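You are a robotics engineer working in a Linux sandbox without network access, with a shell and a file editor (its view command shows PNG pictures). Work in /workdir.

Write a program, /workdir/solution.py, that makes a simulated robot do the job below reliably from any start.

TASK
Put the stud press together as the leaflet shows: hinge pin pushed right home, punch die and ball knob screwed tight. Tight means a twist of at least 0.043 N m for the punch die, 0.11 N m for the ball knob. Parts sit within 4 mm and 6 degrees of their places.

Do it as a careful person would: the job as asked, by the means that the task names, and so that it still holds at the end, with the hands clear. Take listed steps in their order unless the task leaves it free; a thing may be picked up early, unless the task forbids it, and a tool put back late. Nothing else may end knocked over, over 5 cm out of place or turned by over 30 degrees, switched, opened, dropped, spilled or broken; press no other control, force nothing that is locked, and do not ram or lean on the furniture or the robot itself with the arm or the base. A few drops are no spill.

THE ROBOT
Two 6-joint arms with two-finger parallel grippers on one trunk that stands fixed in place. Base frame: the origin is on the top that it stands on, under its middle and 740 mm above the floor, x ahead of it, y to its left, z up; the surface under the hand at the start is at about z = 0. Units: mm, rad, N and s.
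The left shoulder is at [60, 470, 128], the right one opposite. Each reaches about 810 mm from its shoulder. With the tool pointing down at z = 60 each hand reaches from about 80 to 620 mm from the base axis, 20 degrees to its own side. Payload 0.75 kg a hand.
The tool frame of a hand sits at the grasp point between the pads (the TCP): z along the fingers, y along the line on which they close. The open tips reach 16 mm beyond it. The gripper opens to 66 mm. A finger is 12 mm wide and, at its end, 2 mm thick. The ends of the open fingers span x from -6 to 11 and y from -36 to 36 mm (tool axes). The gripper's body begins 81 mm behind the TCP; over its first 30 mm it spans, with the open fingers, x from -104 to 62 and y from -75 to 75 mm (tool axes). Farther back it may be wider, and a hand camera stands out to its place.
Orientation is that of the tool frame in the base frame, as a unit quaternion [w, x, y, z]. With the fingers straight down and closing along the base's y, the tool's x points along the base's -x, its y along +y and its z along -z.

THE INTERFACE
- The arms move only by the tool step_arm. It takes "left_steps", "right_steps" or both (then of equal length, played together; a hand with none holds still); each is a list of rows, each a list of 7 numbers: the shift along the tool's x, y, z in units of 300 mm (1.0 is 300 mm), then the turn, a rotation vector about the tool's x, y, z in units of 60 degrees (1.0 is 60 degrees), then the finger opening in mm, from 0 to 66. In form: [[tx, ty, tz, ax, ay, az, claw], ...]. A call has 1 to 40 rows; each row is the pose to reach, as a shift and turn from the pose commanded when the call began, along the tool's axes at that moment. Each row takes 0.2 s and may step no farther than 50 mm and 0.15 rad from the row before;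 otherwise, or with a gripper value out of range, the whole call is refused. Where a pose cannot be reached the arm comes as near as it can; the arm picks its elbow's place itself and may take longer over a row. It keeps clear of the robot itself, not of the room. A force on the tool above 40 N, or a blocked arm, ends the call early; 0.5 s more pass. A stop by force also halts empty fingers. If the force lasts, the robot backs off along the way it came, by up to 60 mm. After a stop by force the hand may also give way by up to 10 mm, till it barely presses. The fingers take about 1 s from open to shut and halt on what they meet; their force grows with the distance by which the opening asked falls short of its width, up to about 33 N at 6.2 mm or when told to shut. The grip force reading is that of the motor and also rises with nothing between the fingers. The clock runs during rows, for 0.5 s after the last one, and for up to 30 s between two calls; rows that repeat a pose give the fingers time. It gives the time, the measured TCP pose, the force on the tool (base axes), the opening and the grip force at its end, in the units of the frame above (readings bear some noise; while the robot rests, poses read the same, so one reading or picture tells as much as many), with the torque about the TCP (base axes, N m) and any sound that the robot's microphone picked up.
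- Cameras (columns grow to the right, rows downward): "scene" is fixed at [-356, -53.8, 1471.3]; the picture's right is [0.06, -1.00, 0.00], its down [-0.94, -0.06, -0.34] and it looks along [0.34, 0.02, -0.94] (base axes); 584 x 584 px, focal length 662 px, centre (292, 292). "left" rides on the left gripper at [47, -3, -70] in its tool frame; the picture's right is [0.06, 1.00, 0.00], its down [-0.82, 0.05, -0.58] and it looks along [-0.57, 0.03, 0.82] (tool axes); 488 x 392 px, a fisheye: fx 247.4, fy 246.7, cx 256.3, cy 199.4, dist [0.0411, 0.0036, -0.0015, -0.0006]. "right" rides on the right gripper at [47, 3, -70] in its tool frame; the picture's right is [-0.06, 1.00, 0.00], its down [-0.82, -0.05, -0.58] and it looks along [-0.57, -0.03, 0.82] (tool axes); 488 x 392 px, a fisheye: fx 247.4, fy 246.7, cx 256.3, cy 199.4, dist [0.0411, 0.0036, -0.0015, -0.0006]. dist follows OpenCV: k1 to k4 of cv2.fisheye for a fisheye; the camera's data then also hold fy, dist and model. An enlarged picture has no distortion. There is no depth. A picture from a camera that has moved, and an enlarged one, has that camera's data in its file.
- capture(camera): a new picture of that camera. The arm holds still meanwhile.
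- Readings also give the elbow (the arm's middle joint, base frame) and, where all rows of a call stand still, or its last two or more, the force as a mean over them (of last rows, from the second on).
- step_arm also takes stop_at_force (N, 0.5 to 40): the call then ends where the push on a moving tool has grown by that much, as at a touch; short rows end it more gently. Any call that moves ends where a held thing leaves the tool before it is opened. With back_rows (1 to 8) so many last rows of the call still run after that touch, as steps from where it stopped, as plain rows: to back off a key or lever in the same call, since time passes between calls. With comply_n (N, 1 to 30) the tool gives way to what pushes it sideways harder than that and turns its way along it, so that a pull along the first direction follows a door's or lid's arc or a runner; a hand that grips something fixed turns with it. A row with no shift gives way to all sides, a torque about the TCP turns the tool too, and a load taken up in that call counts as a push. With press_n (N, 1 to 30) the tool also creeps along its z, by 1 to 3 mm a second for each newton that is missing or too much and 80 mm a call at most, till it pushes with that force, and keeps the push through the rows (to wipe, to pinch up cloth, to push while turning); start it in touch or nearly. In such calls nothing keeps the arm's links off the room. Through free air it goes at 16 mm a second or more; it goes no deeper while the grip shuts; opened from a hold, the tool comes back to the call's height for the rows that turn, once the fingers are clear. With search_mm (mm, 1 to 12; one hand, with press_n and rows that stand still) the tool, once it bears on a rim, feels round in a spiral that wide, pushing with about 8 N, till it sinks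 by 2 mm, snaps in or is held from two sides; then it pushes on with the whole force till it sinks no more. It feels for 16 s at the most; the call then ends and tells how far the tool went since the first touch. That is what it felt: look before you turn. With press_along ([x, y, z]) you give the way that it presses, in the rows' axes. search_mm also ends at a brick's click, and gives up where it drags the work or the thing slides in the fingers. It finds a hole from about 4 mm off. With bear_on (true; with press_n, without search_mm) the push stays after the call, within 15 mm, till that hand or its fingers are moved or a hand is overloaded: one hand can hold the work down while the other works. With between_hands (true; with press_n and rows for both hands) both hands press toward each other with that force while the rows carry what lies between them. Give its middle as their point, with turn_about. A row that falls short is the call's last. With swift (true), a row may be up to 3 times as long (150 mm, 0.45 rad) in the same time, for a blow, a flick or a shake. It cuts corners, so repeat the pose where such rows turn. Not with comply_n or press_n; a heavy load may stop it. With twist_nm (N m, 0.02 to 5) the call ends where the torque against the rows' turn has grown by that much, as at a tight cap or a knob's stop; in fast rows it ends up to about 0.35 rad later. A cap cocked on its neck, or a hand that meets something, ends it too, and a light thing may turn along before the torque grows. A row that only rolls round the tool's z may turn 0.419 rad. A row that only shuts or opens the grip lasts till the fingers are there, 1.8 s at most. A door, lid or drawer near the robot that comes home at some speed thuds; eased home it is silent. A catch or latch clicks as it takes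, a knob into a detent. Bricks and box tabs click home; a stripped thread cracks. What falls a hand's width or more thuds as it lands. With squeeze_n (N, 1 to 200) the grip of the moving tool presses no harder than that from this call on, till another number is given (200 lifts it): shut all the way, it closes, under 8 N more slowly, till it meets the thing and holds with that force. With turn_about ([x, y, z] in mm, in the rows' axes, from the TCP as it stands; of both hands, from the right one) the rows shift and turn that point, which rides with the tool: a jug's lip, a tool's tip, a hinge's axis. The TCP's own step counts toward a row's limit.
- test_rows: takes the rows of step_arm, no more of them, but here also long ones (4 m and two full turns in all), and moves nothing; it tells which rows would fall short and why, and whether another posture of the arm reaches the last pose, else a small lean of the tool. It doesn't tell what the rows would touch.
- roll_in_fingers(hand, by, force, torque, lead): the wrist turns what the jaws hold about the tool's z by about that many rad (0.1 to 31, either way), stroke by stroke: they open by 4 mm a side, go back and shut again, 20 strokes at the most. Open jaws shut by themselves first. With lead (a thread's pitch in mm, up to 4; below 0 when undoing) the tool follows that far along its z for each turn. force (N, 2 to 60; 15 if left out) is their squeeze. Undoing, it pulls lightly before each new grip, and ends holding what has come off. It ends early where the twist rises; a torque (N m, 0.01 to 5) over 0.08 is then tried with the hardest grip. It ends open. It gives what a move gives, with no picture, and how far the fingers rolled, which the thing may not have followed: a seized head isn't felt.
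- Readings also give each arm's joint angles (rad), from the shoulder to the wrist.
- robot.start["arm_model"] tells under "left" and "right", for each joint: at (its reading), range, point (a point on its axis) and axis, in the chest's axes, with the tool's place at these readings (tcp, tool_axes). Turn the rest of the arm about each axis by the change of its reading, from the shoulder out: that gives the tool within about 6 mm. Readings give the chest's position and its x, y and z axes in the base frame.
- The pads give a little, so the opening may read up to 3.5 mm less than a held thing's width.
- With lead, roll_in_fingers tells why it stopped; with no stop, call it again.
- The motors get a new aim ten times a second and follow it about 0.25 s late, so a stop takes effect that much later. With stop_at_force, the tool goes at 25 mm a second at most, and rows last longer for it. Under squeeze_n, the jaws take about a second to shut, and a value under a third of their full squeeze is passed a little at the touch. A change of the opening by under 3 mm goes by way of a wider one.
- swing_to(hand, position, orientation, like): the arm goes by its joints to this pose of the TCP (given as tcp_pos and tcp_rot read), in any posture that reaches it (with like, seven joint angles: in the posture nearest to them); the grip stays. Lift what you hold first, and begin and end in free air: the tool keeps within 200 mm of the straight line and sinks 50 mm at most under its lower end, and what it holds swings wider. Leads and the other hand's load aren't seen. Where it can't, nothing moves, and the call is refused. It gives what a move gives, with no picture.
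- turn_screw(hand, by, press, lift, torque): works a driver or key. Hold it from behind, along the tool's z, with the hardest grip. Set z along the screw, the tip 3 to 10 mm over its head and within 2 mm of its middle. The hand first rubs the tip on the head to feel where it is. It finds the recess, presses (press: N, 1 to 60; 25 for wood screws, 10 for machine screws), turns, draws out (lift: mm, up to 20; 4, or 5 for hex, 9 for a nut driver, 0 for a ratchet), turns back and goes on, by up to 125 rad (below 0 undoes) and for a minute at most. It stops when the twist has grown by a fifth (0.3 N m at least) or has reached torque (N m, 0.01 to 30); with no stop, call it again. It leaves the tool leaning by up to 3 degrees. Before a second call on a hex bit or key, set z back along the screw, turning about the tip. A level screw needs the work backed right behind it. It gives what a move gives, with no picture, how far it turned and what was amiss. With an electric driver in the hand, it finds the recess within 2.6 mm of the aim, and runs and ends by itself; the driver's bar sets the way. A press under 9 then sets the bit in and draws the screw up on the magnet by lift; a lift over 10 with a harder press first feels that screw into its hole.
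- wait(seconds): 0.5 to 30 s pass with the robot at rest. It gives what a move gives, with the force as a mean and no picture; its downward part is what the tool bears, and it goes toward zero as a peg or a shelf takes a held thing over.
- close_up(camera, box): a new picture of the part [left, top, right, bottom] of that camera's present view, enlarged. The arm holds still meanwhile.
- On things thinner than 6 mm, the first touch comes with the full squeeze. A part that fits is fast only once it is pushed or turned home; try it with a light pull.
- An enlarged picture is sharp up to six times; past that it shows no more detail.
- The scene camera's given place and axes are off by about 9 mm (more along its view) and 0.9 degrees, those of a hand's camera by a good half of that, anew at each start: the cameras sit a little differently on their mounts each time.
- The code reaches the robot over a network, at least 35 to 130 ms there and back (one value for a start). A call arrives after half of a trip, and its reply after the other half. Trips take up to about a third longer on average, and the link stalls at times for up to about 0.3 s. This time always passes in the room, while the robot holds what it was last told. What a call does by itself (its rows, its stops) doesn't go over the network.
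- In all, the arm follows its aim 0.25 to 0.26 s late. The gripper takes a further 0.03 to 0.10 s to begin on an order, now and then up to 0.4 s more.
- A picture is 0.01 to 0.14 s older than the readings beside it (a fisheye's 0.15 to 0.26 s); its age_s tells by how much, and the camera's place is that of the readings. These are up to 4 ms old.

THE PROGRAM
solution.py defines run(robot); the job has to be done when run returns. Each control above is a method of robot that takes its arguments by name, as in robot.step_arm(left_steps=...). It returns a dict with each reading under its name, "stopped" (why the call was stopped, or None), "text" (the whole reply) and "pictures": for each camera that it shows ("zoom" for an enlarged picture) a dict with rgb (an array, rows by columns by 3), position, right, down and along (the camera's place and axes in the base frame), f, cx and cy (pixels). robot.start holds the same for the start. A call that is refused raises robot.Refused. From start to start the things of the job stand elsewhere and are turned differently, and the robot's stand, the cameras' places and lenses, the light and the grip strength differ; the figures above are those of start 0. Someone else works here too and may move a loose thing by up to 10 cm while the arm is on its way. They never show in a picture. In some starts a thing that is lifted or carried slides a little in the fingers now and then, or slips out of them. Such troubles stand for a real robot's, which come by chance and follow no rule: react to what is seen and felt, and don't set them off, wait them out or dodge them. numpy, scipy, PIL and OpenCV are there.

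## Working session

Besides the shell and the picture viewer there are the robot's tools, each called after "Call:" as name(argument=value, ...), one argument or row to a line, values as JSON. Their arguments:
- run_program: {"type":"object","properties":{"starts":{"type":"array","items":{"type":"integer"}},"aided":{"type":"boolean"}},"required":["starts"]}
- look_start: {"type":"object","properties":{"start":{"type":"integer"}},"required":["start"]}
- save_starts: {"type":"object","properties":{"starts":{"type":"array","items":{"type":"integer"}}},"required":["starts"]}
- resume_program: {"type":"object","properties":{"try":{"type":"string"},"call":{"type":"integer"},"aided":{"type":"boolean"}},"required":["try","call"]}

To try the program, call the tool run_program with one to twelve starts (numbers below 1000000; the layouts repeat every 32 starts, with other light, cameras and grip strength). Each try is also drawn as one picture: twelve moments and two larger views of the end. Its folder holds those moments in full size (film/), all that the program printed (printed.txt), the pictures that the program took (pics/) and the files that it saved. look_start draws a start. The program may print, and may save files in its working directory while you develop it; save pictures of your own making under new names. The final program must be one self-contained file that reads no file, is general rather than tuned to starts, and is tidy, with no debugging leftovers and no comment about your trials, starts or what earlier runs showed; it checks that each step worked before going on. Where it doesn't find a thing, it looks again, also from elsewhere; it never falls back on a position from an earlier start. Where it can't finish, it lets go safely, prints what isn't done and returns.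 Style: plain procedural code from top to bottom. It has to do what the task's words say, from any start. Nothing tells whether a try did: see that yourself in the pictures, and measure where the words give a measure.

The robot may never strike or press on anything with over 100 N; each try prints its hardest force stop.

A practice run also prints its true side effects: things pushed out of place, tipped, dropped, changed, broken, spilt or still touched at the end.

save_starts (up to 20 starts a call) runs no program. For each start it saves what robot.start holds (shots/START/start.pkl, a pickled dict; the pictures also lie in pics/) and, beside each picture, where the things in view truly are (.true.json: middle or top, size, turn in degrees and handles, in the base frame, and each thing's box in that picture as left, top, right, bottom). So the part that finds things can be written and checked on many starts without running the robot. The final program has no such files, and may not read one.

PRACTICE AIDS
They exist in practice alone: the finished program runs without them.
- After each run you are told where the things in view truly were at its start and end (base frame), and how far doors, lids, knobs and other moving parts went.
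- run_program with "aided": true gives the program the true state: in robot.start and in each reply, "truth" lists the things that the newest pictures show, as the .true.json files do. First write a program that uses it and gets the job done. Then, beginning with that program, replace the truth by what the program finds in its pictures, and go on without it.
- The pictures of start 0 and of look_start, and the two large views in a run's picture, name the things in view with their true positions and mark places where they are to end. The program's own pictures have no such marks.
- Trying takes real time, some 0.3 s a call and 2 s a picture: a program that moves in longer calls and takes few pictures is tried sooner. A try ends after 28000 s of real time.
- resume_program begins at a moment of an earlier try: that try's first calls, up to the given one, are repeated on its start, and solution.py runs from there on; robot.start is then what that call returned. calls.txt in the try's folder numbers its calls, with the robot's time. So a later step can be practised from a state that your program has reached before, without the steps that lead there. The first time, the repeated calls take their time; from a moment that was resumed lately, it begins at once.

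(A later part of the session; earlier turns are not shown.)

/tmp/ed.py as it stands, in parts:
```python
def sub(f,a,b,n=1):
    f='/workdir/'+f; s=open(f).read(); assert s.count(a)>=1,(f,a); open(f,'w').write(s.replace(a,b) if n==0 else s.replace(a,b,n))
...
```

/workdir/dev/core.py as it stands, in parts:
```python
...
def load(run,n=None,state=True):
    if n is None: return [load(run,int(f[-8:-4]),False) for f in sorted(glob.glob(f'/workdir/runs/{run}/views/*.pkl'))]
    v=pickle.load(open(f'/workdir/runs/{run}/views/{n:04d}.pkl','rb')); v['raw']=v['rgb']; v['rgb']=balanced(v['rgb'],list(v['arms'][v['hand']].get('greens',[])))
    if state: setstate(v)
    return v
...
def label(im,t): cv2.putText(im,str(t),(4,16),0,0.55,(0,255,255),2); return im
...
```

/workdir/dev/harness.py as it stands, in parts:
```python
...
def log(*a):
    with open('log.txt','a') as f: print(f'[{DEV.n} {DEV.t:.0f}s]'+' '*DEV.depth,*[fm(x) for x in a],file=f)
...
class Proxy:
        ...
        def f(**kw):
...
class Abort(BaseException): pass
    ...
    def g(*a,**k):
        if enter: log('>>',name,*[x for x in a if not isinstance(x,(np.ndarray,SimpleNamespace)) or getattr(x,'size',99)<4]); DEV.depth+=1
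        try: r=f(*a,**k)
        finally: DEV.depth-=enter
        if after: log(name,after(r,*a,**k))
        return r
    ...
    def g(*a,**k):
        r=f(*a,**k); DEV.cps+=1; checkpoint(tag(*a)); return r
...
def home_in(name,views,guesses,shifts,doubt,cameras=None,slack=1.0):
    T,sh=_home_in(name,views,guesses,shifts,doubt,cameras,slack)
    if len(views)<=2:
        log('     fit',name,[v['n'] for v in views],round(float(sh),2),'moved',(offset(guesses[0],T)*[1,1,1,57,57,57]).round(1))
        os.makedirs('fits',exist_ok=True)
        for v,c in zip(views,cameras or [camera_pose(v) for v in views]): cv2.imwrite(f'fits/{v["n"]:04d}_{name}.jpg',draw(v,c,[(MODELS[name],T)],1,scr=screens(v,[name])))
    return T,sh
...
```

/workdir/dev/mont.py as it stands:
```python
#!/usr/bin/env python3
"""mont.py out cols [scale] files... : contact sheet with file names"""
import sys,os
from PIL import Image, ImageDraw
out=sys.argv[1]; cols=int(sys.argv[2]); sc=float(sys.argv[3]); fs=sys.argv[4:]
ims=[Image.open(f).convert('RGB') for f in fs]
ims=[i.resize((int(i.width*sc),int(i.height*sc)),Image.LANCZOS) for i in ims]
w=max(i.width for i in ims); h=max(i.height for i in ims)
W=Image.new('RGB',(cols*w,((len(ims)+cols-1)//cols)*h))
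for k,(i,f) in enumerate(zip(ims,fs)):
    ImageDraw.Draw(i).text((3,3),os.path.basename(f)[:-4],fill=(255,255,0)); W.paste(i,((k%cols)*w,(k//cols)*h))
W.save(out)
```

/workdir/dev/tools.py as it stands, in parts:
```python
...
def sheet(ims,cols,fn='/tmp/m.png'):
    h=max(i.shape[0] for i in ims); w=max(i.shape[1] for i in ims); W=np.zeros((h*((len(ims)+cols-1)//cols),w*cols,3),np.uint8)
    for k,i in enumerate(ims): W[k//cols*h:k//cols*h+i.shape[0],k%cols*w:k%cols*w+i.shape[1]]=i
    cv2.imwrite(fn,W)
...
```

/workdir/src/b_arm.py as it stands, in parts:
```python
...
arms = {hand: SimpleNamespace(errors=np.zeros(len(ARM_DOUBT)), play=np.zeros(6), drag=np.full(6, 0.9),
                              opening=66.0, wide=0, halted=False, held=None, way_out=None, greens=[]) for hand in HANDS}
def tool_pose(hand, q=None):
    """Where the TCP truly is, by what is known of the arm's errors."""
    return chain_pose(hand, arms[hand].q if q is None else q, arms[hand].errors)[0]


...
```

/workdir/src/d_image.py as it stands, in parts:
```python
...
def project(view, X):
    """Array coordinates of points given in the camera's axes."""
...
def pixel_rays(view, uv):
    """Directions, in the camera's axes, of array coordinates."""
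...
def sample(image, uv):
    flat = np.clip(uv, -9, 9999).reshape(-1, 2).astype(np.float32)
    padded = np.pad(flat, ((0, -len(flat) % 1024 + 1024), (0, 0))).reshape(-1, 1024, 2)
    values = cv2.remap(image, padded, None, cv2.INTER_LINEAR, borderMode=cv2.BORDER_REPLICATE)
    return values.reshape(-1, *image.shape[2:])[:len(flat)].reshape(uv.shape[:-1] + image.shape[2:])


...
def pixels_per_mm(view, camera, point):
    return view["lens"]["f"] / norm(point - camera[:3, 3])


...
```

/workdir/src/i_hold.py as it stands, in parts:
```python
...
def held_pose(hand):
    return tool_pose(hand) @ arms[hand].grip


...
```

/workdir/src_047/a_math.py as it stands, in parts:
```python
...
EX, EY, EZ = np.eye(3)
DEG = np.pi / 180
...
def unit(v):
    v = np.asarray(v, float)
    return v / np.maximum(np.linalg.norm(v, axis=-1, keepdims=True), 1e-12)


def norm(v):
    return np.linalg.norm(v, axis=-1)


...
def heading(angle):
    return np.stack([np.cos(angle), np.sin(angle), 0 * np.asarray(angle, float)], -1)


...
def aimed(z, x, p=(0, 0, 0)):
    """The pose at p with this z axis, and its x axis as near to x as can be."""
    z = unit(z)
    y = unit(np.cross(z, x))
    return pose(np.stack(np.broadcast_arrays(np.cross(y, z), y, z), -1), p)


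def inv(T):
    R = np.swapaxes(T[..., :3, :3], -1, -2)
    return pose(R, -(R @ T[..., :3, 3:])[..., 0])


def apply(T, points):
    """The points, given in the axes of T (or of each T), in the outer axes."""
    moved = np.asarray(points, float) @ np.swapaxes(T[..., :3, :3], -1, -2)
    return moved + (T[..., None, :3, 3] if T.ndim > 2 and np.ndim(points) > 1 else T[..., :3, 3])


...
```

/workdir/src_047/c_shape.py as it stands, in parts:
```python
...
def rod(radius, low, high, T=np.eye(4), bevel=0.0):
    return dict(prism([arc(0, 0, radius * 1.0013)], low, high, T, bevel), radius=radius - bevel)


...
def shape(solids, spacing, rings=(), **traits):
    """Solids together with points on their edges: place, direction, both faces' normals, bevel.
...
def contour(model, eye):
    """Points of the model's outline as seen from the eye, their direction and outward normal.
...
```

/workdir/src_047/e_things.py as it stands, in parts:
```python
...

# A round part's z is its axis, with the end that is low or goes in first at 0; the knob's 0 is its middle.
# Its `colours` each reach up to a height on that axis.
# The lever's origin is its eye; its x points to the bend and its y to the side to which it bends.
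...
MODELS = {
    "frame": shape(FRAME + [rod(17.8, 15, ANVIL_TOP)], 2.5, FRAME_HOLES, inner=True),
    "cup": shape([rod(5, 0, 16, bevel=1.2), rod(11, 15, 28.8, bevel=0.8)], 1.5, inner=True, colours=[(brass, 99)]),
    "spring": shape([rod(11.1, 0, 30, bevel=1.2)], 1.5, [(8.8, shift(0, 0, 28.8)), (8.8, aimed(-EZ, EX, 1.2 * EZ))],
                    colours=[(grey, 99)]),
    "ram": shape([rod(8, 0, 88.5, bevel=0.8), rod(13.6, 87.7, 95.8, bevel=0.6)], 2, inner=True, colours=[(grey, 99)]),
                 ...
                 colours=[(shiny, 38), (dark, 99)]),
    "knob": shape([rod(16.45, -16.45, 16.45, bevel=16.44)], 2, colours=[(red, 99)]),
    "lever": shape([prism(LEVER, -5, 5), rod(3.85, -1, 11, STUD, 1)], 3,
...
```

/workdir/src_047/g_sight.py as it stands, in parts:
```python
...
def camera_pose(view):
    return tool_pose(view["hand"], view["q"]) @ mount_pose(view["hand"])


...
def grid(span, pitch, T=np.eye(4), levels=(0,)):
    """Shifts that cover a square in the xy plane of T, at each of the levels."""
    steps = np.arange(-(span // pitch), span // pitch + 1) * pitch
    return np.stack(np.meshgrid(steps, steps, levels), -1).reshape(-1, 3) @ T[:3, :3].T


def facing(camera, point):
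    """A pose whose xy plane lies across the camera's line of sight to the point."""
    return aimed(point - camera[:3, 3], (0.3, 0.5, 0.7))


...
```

```bash
cd /workdir && ls runs/048_start4/fits | head -50; python3 dev/mont.py /tmp/m.png 4 0.8 runs/048_start4/fits/{0495,0504,0533,0561,0564,0566,0578,0580,0584,0586,0637,0639}_knob.jpg
```

```text
0469_knob.jpg
0471_knob.jpg
0473_knob.jpg
0491_knob.jpg
0493_knob.jpg
0495_knob.jpg
0504_knob.jpg
0519_knob.jpg
0521_knob.jpg
0523_knob.jpg
0533_knob.jpg
0547_knob.jpg
0549_knob.jpg
0551_knob.jpg
0561_knob.jpg
0564_knob.jpg
0564_lever.jpg
0566_knob.jpg
0566_lever.jpg
0569_knob.jpg
0569_lever.jpg
0571_knob.jpg
0571_lever.jpg
0574_knob.jpg
0574_lever.jpg
0576_knob.jpg
0576_lever.jpg
0578_knob.jpg
0578_lever.jpg
0580_knob.jpg
0580_lever.jpg
0584_knob.jpg
0584_lever.jpg
0586_knob.jpg
0586_lever.jpg
0601_knob.jpg
0603_knob.jpg
0605_knob.jpg
0617_knob.jpg
0619_knob.jpg
0621_knob.jpg
0628_knob.jpg
0631_knob.jpg
0631_lever.jpg
0633_knob.jpg
0633_lever.jpg
0637_knob.jpg
0637_lever.jpg
0639_knob.jpg
0639_lever.jpg
```

View /tmp/m.png

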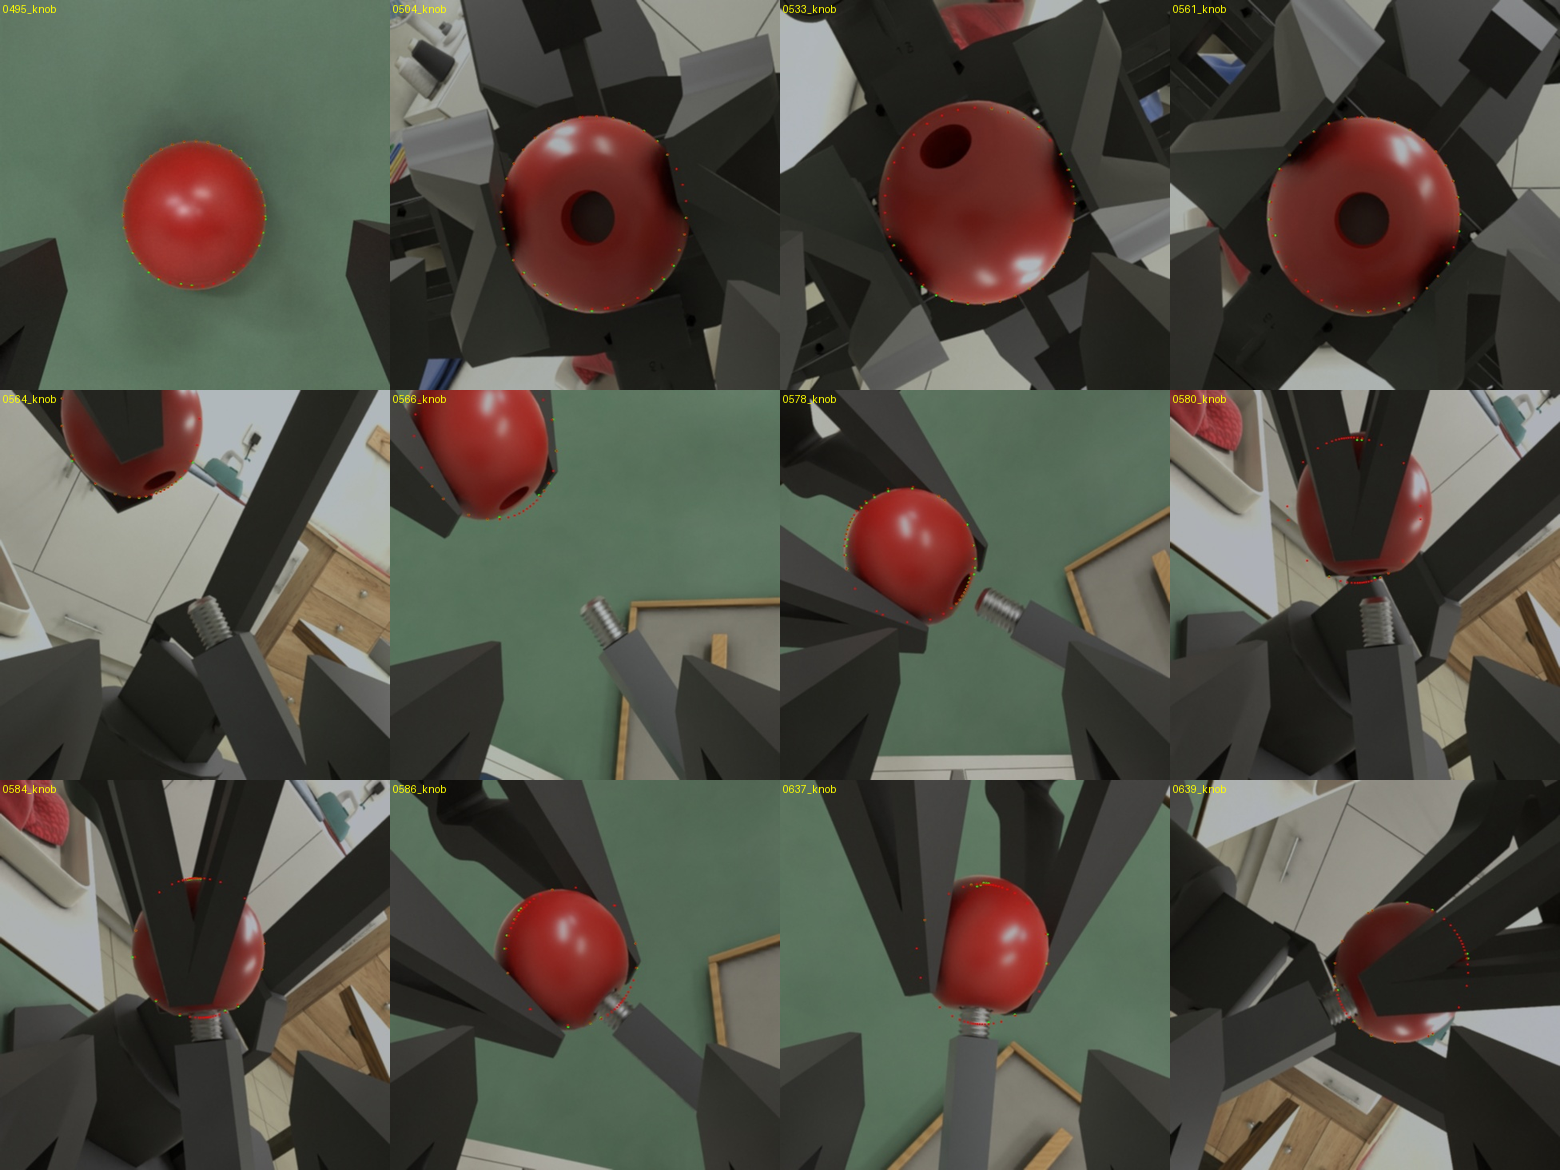

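```bash
cd /workdir && cat > /tmp/t2.py <<'EOF'
exec(open('/workdir/dev/core.py').read())
ims=[]
for n in (578,580,569,571,504,561):
    v=load('048_start4',n); im=np.clip((v['raw']/255.)**0.7*255,0,255).astype(np.uint8)[...,::-1]
    a=arms['right']; c=camera_pose(v); P=(tool_pose('right')@a.grip)[:3,3]; uv=project(v,apply(inv(c),P)); s=pixels_per_mm(v,c,P)
    print(n,s,uv)
    M=np.array([[11/s,0,320-uv[0]*11/s],[0,11/s,320-uv[1]*11/s]])
    ims.append(label(cv2.warpAffine(im,M,(640,640),flags=cv2.INTER_CUBIC),n))
cv2.imwrite('/tmp/m.png',np.vstack([np.hstack(ims[:3]),np.hstack(ims[3:])]))
EOF
python3 /tmp/t2.py; sed -n 60,160p src/c_shape.py; cat dev/tools.py
```

```text
578 4.612631251818111 [170.86 222.99]
580 4.720959245801417 [244.69 164.7 ]
569 4.663721924705446 [202.15 196.4 ]
571 4.59577861698125 [215.15 196.56]
504 6.786036916853781 [254.34 268.65]
561 6.925222350543296 [252.25 269.28]
    low, high = edges[:, :3].min(0) - edges[0, 12], edges[:, :3].max(0) + edges[0, 12]
    return dict(solids=solids, edges=edges, marks=np.reshape(marks, (-1, 12)), middle=(low + high) / 2,
                radius=norm(high - low) / 2, **traits)


def ray_depth(solids, eye, targets):
    """How far each line from the eye runs before it meets a solid; its target lies at 1."""
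    depth = np.full(len(targets), 1e6)
    for solid in solids:
        back = inv(solid["T"])
        o = apply(back, eye)
        d = apply(back, targets) - o
        d[np.abs(d) < 1e-9] = 1e-9
        ends = (solid["box"] - o)[:, None] / d
        i = np.flatnonzero(np.maximum(ends.min(0).max(1), 0) < np.minimum(ends.max(0).min(1), depth))
        if not len(i):
            continue
        ends = np.array([[solid["low"] - o[2]], [solid["high"] - o[2]]]) / d[i, 2]
        first, last, d = np.maximum(ends.min(0), 0), ends.max(0), d[i, :2]
        square = np.sum(d * d, 1)
        if "radius" in solid:
            nearest = -(d @ o[:2]) / square
            half = nearest ** 2 - (o[:2] @ o[:2] - solid["radius"] ** 2) / square
            first = np.maximum(first, nearest - np.sqrt(np.abs(half)))
            last = np.where(half > 0, np.minimum(last, nearest + np.sqrt(np.abs(half))), -1)
        else:
            a = solid["corners"] - o[:2]
            side, along = d[:, :1] * a[:, 1] - d[:, 1:] * a[:, 0], d @ a.T / square[:, None]
            side2, along2 = np.roll(side, -1, 1), np.roll(along, -1, 1)
            crosses = (side > 0) != (side2 > 0)
            t = along + (along2 - along) * side / np.where(crosses, side - side2, 1)
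            t = np.where(crosses & (t > first[:, None]), t, np.inf)
            first = np.where(np.isfinite(t).sum(1) % 2, first, t.min(1))
        depth[i] = np.minimum(depth[i], np.where(first < last, first, 1e6))
    return depth


def contour(model, eye):
    """Points of the model's outline as seen from the eye, their direction and outward normal.

    For a model that asks for `inner`, also its creases and the outlines in front of its other parts.
    """
    edges, marks, inner = model["edges"], model["marks"], model.get("inner", False)
    sight = eye - edges[:, :3]
    one, other = np.sum(edges[:, 6:9] * sight, 1) > 0, np.sum(edges[:, 9:12] * sight, 1) > 0
    rim = one != other
    keep = rim | (inner & one & other & (np.sum(edges[:, 6:9] * edges[:, 9:12], 1) < 0.5))
    edges, sight, rim = edges[keep], sight[keep], rim[keep]
    middle = unit(edges[:, 6:9] + edges[:, 9:12])
    out = unit(np.cross(edges[:, 3:6], sight))
    out *= np.where(np.sum(out * middle, 1) < 0, -1, 1)[:, None]
    lift = np.where(rim[:, None], out, middle)
    points = edges[:, :3] + lift * edges[:, 12:]
    if inner:
        free = ray_depth(model["solids"], eye, points + 0.4 * lift) > 1
    else:
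        beyond = np.vstack([points + 0.4 * lift, points + 2.0 * lift])
        free = ray_depth(model["solids"], eye, beyond).reshape(2, -1).min(0) > 1e5
    points, along, out = points[free], edges[free, 3:6], out[free]
    marks = marks[np.sum(unit(eye - marks[:, :3]) * marks[:, 6:9], 1) > 0.25]
    if len(marks):
        marks = marks[ray_depth(model["solids"], eye, marks[:, :3] + 1.5 * marks[:, 6:9]) > 1]
        inward = unit(np.cross(marks[:, 3:6], eye - marks[:, :3]))
        inward *= np.sign(np.sum(inward * marks[:, 9:], 1))[:, None]
        return np.vstack([points, marks[:, :3]]), np.vstack([along, marks[:, 3:6]]), np.vstack([out, inward])
    return points, along, out


def placed(solids, T):
    return [dict(solid, T=T @ solid["T"]) for solid in solids]


def distance_to(solids, points, far=1e3):
    """Each point's distance from the nearest solid, up to `far`; negative inside."""
    best = np.full(len(points), float(far))
    for solid in solids:
        low, high = solid["box"]
        middle = apply(solid["T"], (low + high) / 2)
        extent = np.abs(solid["T"][:3, :3]) @ (high - low) / 2 + far
        i = np.flatnonzero(np.abs(points[:, 2] - middle[2]) < extent[2])
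        i = i[np.all(np.abs(points[i, :2] - middle[:2]) < extent[:2], 1)]
        if not len(i):
            continue
        p = apply(inv(solid["T"]), points[i])
        if "radius" in solid:
            side = norm(p[:, :2]) - solid["radius"]
        elif "square" in solid:
            over = np.abs(p[:, :2] - (low + high)[:2] / 2) - (high - low)[:2] / 2 + solid["bevel"]
            side = norm(np.maximum(over, 0)) + np.minimum(over.max(1), 0)
        else:
            a = solid["corners"]
            run, d = np.roll(a, -1, 0) - a, p[:, None, :2] - a
            t = np.clip(np.sum(d * run, 2) / np.sum(run * run, 1), 0, 1)
            side = norm(d - t[..., None] * run).min(1)
            crosses = (d[..., 1] < 0) != (d[..., 1] < run[:, 1])
            left = (run[:, 0] * d[..., 1] - run[:, 1] * d[..., 0]) * run[:, 1] > 0
            side = np.where(np.sum(crosses & left, 1) % 2, -side, side)
        cap = np.maximum(solid["low"] - p[:, 2], p[:, 2] - solid["high"])
        gap = np.hypot(np.maximum(side, 0), np.maximum(cap, 0)) + np.minimum(np.maximum(side, cap), 0)
        best[i] = np.minimum(best[i], gap - solid["bevel"])
    return best
import pickle,os,time
np.set_printoptions(precision=2,suppress=True,linewidth=170)
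def draw(view,camera,items,sc=1,found=True,scr=()):
    im=np.clip(view['rgb'],0,255).astype(np.uint8)[...,::-1].copy(); im=cv2.resize(im,None,fx=sc,fy=sc,interpolation=cv2.INTER_CUBIC)
    for model,T in items:
        P,_,_=contour(model,apply(inv(T),camera[:3,3])); uv=project(view,apply(inv(camera)@T,P))
        if found:
            m,r,s,e=edge_terms(view,camera,model,T,3,scr)
            for u in e[s>0.15]: cv2.circle(im,tuple(np.round(((u+.5)*sc-.5)*8).astype(int)),6,(0,255,0),-1,cv2.LINE_AA,3)
        for u in uv[in_picture(view,uv)]: cv2.circle(im,tuple(np.round(((u+.5)*sc-.5)*8).astype(int)),5,(0,0,255),-1,cv2.LINE_AA,3)
    return im
def sheet(ims,cols,fn='/tmp/m.png'):
    h=max(i.shape[0] for i in ims); w=max(i.shape[1] for i in ims); W=np.zeros((h*((len(ims)+cols-1)//cols),w*cols,3),np.uint8)
    for k,i in enumerate(ims): W[k//cols*h:k//cols*h+i.shape[0],k%cols*w:k%cols*w+i.shape[1]]=i
    cv2.imwrite(fn,W)
def toview(pic): return dict(rgb=cv2.GaussianBlur(pic['rgb'].astype(np.float32),(0,0),0.6),lens={k:v for k,v in pic.items() if k!='rgb'})
def campose(pic): return pose(np.stack([pic['right'],pic['down'],pic['along']],1),pic['position'])
def rect(view,C,O,U,V,ur,vr,sc=4,grid=10):
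    u=np.arange(ur[0],ur[1],1/sc); v=np.arange(vr[1],vr[0],-1/sc); uu,vv=np.meshgrid(u,v)
    X=np.array(O)+uu[...,None]*np.array(U)+vv[...,None]*np.array(V)
    m=project(view,apply(inv(C),X)).astype(np.float32); im=cv2.remap(np.clip(view['rgb'],0,255).astype(np.uint8)[...,::-1].copy(),m,None,cv2.INTER_CUBIC)
    o=im.copy()
    for g in range(int(np.ceil(ur[0]/grid))*grid,int(ur[1]),grid):
        x=int((g-ur[0])*sc); cv2.line(o,(x,0),(x,9999),(0,255,255),1)
        if g%(2*grid)==0: [cv2.putText(i,str(g),(x+2,12),0,0.4,(0,0,255),1) for i in (im,o)]
    for g in range(int(np.ceil(vr[0]/grid))*grid,int(vr[1]),grid):
        y=int((vr[1]-g)*sc); cv2.line(o,(0,y),(9999,y),(0,255,255),1)
        if g%(2*grid)==0: [cv2.putText(i,str(g),(2,y-2),0,0.4,(0,0,255),1) for i in (im,o)]
    return cv2.addWeighted(im,0.75,o,0.25,0)
```

View /tmp/m.png

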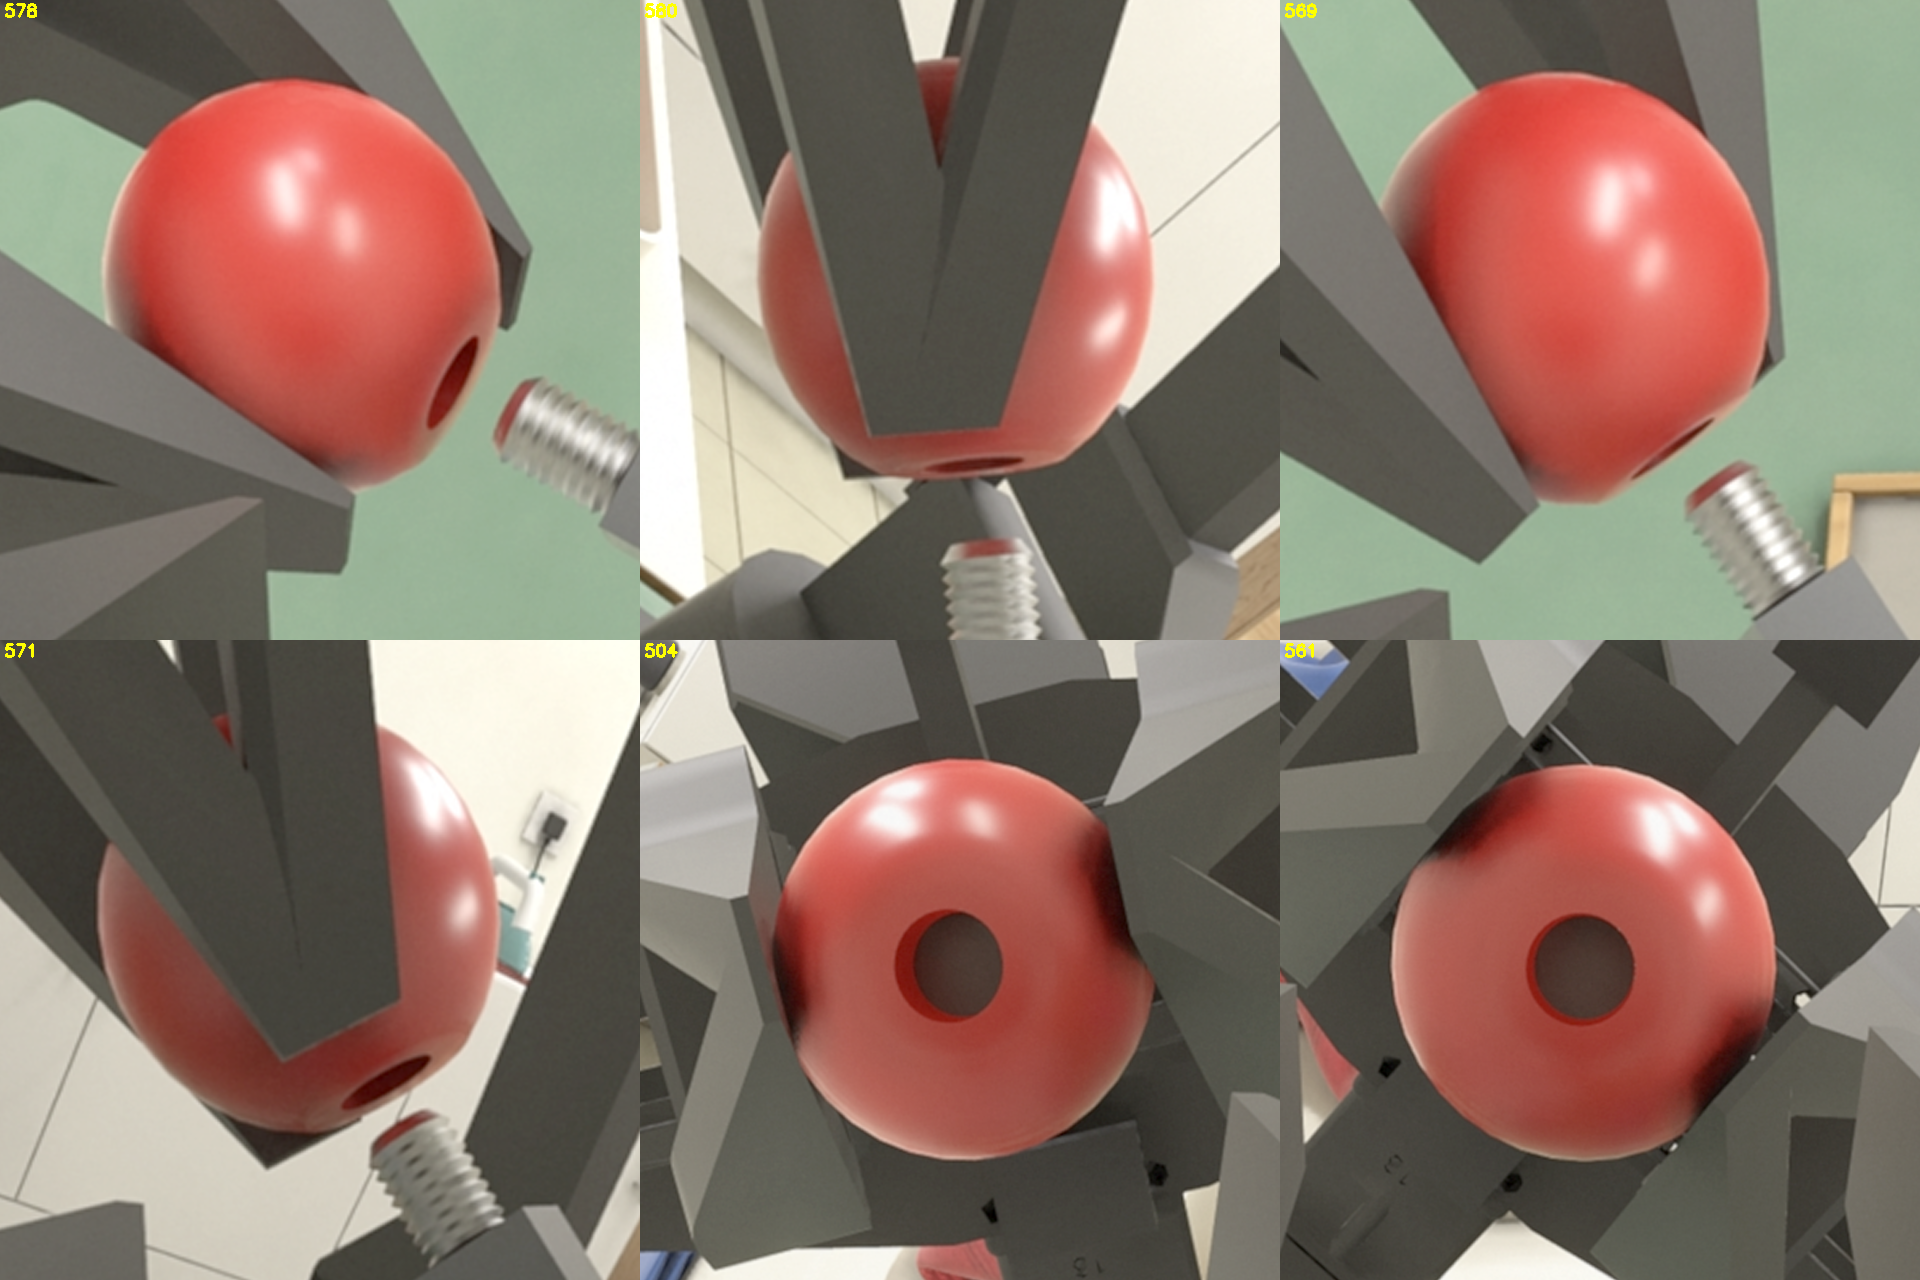

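```bash
cd /workdir && cat > /tmp/t3.py <<'EOF'
exec(open('/workdir/dev/core.py').read())
from scipy.optimize import least_squares
v=load('048_start4',495); print(v['truth']['knob'])
# silhouettes in a rectified picture: radial edge points from the middle
def edgepts(v,P,c):
    uv=project(v,apply(inv(c),P)); s=pixels_per_mm(v,c,P)
    ang=np.arange(0,360,3)*DEG; n=heading(ang)[:,:2]; r=np.arange(11*s,22*s,0.25)
    line=uv+r[None,:,None]*n[:,None]; col=sample(v['rgb'],line); f=(col[...,0]-col[...,1])/(col[...,0]+col[...,1]+15)
    out=[]
    for k in range(len(ang)):
        i=np.flatnonzero(f[k]>0.06)
        if not len(i) or i[-1]>len(r)-14: continue
        j=i[-1]; w=slice(max(j-10,1),j+10); g=norm(col[k,2:]-col[k,:-2]); jj=w.start+np.argmax(g[w.start-1:w.stop-1])
        out.append((*line[k,jj],*col[k,min(jj+12,len(r)-1)]))
    return np.array(out)
import matplotlib; matplotlib.use('Agg'); import matplotlib.pyplot as plt
fig,ax=plt.subplots(2,3,figsize=(18,12))
for a_,n in zip(ax.ravel(),(578,580,569,571,574,576)):
    v=load('048_start4',n); a=arms['right']; c=camera_pose(v); T=tool_pose('right')@a.grip; P=T[:3,3]
    e=edgepts(v,P,c); rays=pixel_rays(v,e[:,:2])@c[:3,:3].T; d=unit(P-c[:3,3]); pts=c[:3,3]+rays*(norm(P-c[:3,3])/(rays@d))[:,None]-P
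    up=unit(T[:3,2]-d*(d@T[:3,2])); rt=np.cross(d,up)
    a_.scatter(pts@rt,pts@up,c=np.clip(e[:,2:]/255,0,1),edgecolors='k'); a_.set_aspect(1); a_.grid(); a_.set_title(f'{n} axis.sight {d@T[:3,2]:.2f} dist {norm(P-c[:3,3]):.0f}'); a_.set_xticks(range(-22,23,2)); a_.set_yticks(range(-22,23,2))
plt.tight_layout(); plt.savefig('/tmp/m.png',dpi=80)
EOF
python3 /tmp/t3.py
```

```text
{'name': 'ball knob', 'centre': [382.0, -403.0, 16.0], 'size': [33.0, 33.0, 31.0], 'yaw': -132.0, 'tilt': 0, 'foot_top_z': [0.0, 31.0]}Traceback (most recent call last):
  File "/tmp/t3.py", line 16, in <module>
    import matplotlib; matplotlib.use('Agg'); import matplotlib.pyplot as plt
    ^^^^^^^^^^^^^^^^^
ModuleNotFoundError: No module named 'matplotlib'
```

```bash
cd /workdir && cat > /tmp/e3.py <<'EOF'
import sys; sys.path.insert(0,'/workdir/dev')
from ed import *
sub('src/c_shape.py','''    points, along, out = points[free], edges[free, 3:6], out[free]
''','''    free &= points[:, 2] > model.get("floor", -np.inf)
    points, along, out = points[free], edges[free, 3:6], out[free]
''')
sub('src/e_things.py','''shape([rod(16.45, -16.45, 16.45, bevel=16.44)], 2, colours=[(red, 99)]),''','''shape([rod(16.45, -16.45, 16.45, bevel=16.44)], 1.5, [(4.2, aimed(-EZ, EX, -14.5 * EZ))],
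                  floor=-14, colours=[(red, 99)]),''')
sub('src/e_things.py',"the knob's 0 is its middle.\n","the knob's 0 is its middle,\n# and its `floor` is the flat round its hole.\n")
EOF
python3 /tmp/e3.py; grep -H "show_hole" runs/04[678]_start*/log.txt | cut -c1-100; cat > /tmp/t4.py <<'EOF'
exec(open('/workdir/dev/core.py').read())
import re
print(len(contour(MODELS['knob'],np.array([150,0,0.]))[0]),len(contour(MODELS['knob'],np.array([0,10,150.]))[0]),len(contour(MODELS['knob'],np.array([100,10,100.]))[0]))
ims=[]
for f in sorted(glob.glob('runs/04[678]_start*/log.txt')):
    for l in open(f):
        if ' show_hole ' in l:
            run=f.split('/')[1]; n=int(l.split()[0][1:]); v=load(run,n); T=held_pose('right'); c=camera_pose(v)
            seen,sh=home_in("knob",[v],[T],grid(10,1,facing(c,T[:3,3])),np.diag([4,4,4,.002,.002,.002])**2,slack=.1)
            uv=project(v,apply(inv(c),seen[:3,3])); s=pixels_per_mm(v,c,seen[:3,3]); M=np.array([[6/s,0,120-uv[0]*6/s],[0,6/s,120-uv[1]*6/s]])
            ims.append(label(cv2.warpAffine(np.clip(v['rgb'],0,255).astype(np.uint8)[...,::-1].copy(),M,(240,240)),run[1:]+' '+l.split()[-1]))
sheet(ims,6)
EOF
python3 /tmp/t4.py
```

```text
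runs/047_start1/log.txt:[637 1419s]  show_hole 5.56
runs/047_start10/log.txt:[765 1460s]  show_hole 2.2
runs/047_start10/log.txt:[817 1560s]  show_hole 2.37
runs/047_start10/log.txt:[979 1775s]  show_hole 3.33
runs/047_start11/log.txt:[532 1172s]  show_hole 3.04
runs/047_start12/log.txt:[574 1349s]  show_hole 1.93
runs/047_start15/log.txt:[515 1142s]  show_hole 2.64
runs/047_start15/log.txt:[667 1334s]  show_hole 0.94
runs/047_start15/log.txt:[820 1535s]  show_hole 59.01
runs/047_start2/log.txt:[650 1413s]  show_hole 2.72
runs/047_start2/log.txt:[734 1536s]  show_hole 2.65
runs/047_start2/log.txt:[787 1646s]  show_hole 2.89
runs/047_start2/log.txt:[854 1755s]  show_hole 7.8
runs/047_start4/log.txt:[517 1203s]  show_hole 2.08
runs/047_start8/log.txt:[730 1889s]  show_hole 1.36
runs/048_start4/log.txt:[504 1162s]  show_hole 63.5
runs/048_start4/log.txt:[533 1228s]  show_hole 47.72
runs/048_start4/log.txt:[561 1292s]  show_hole 1.72
runs/048_start4/log.txt:[628 1433s]  show_hole 3.07
20 38 38
```

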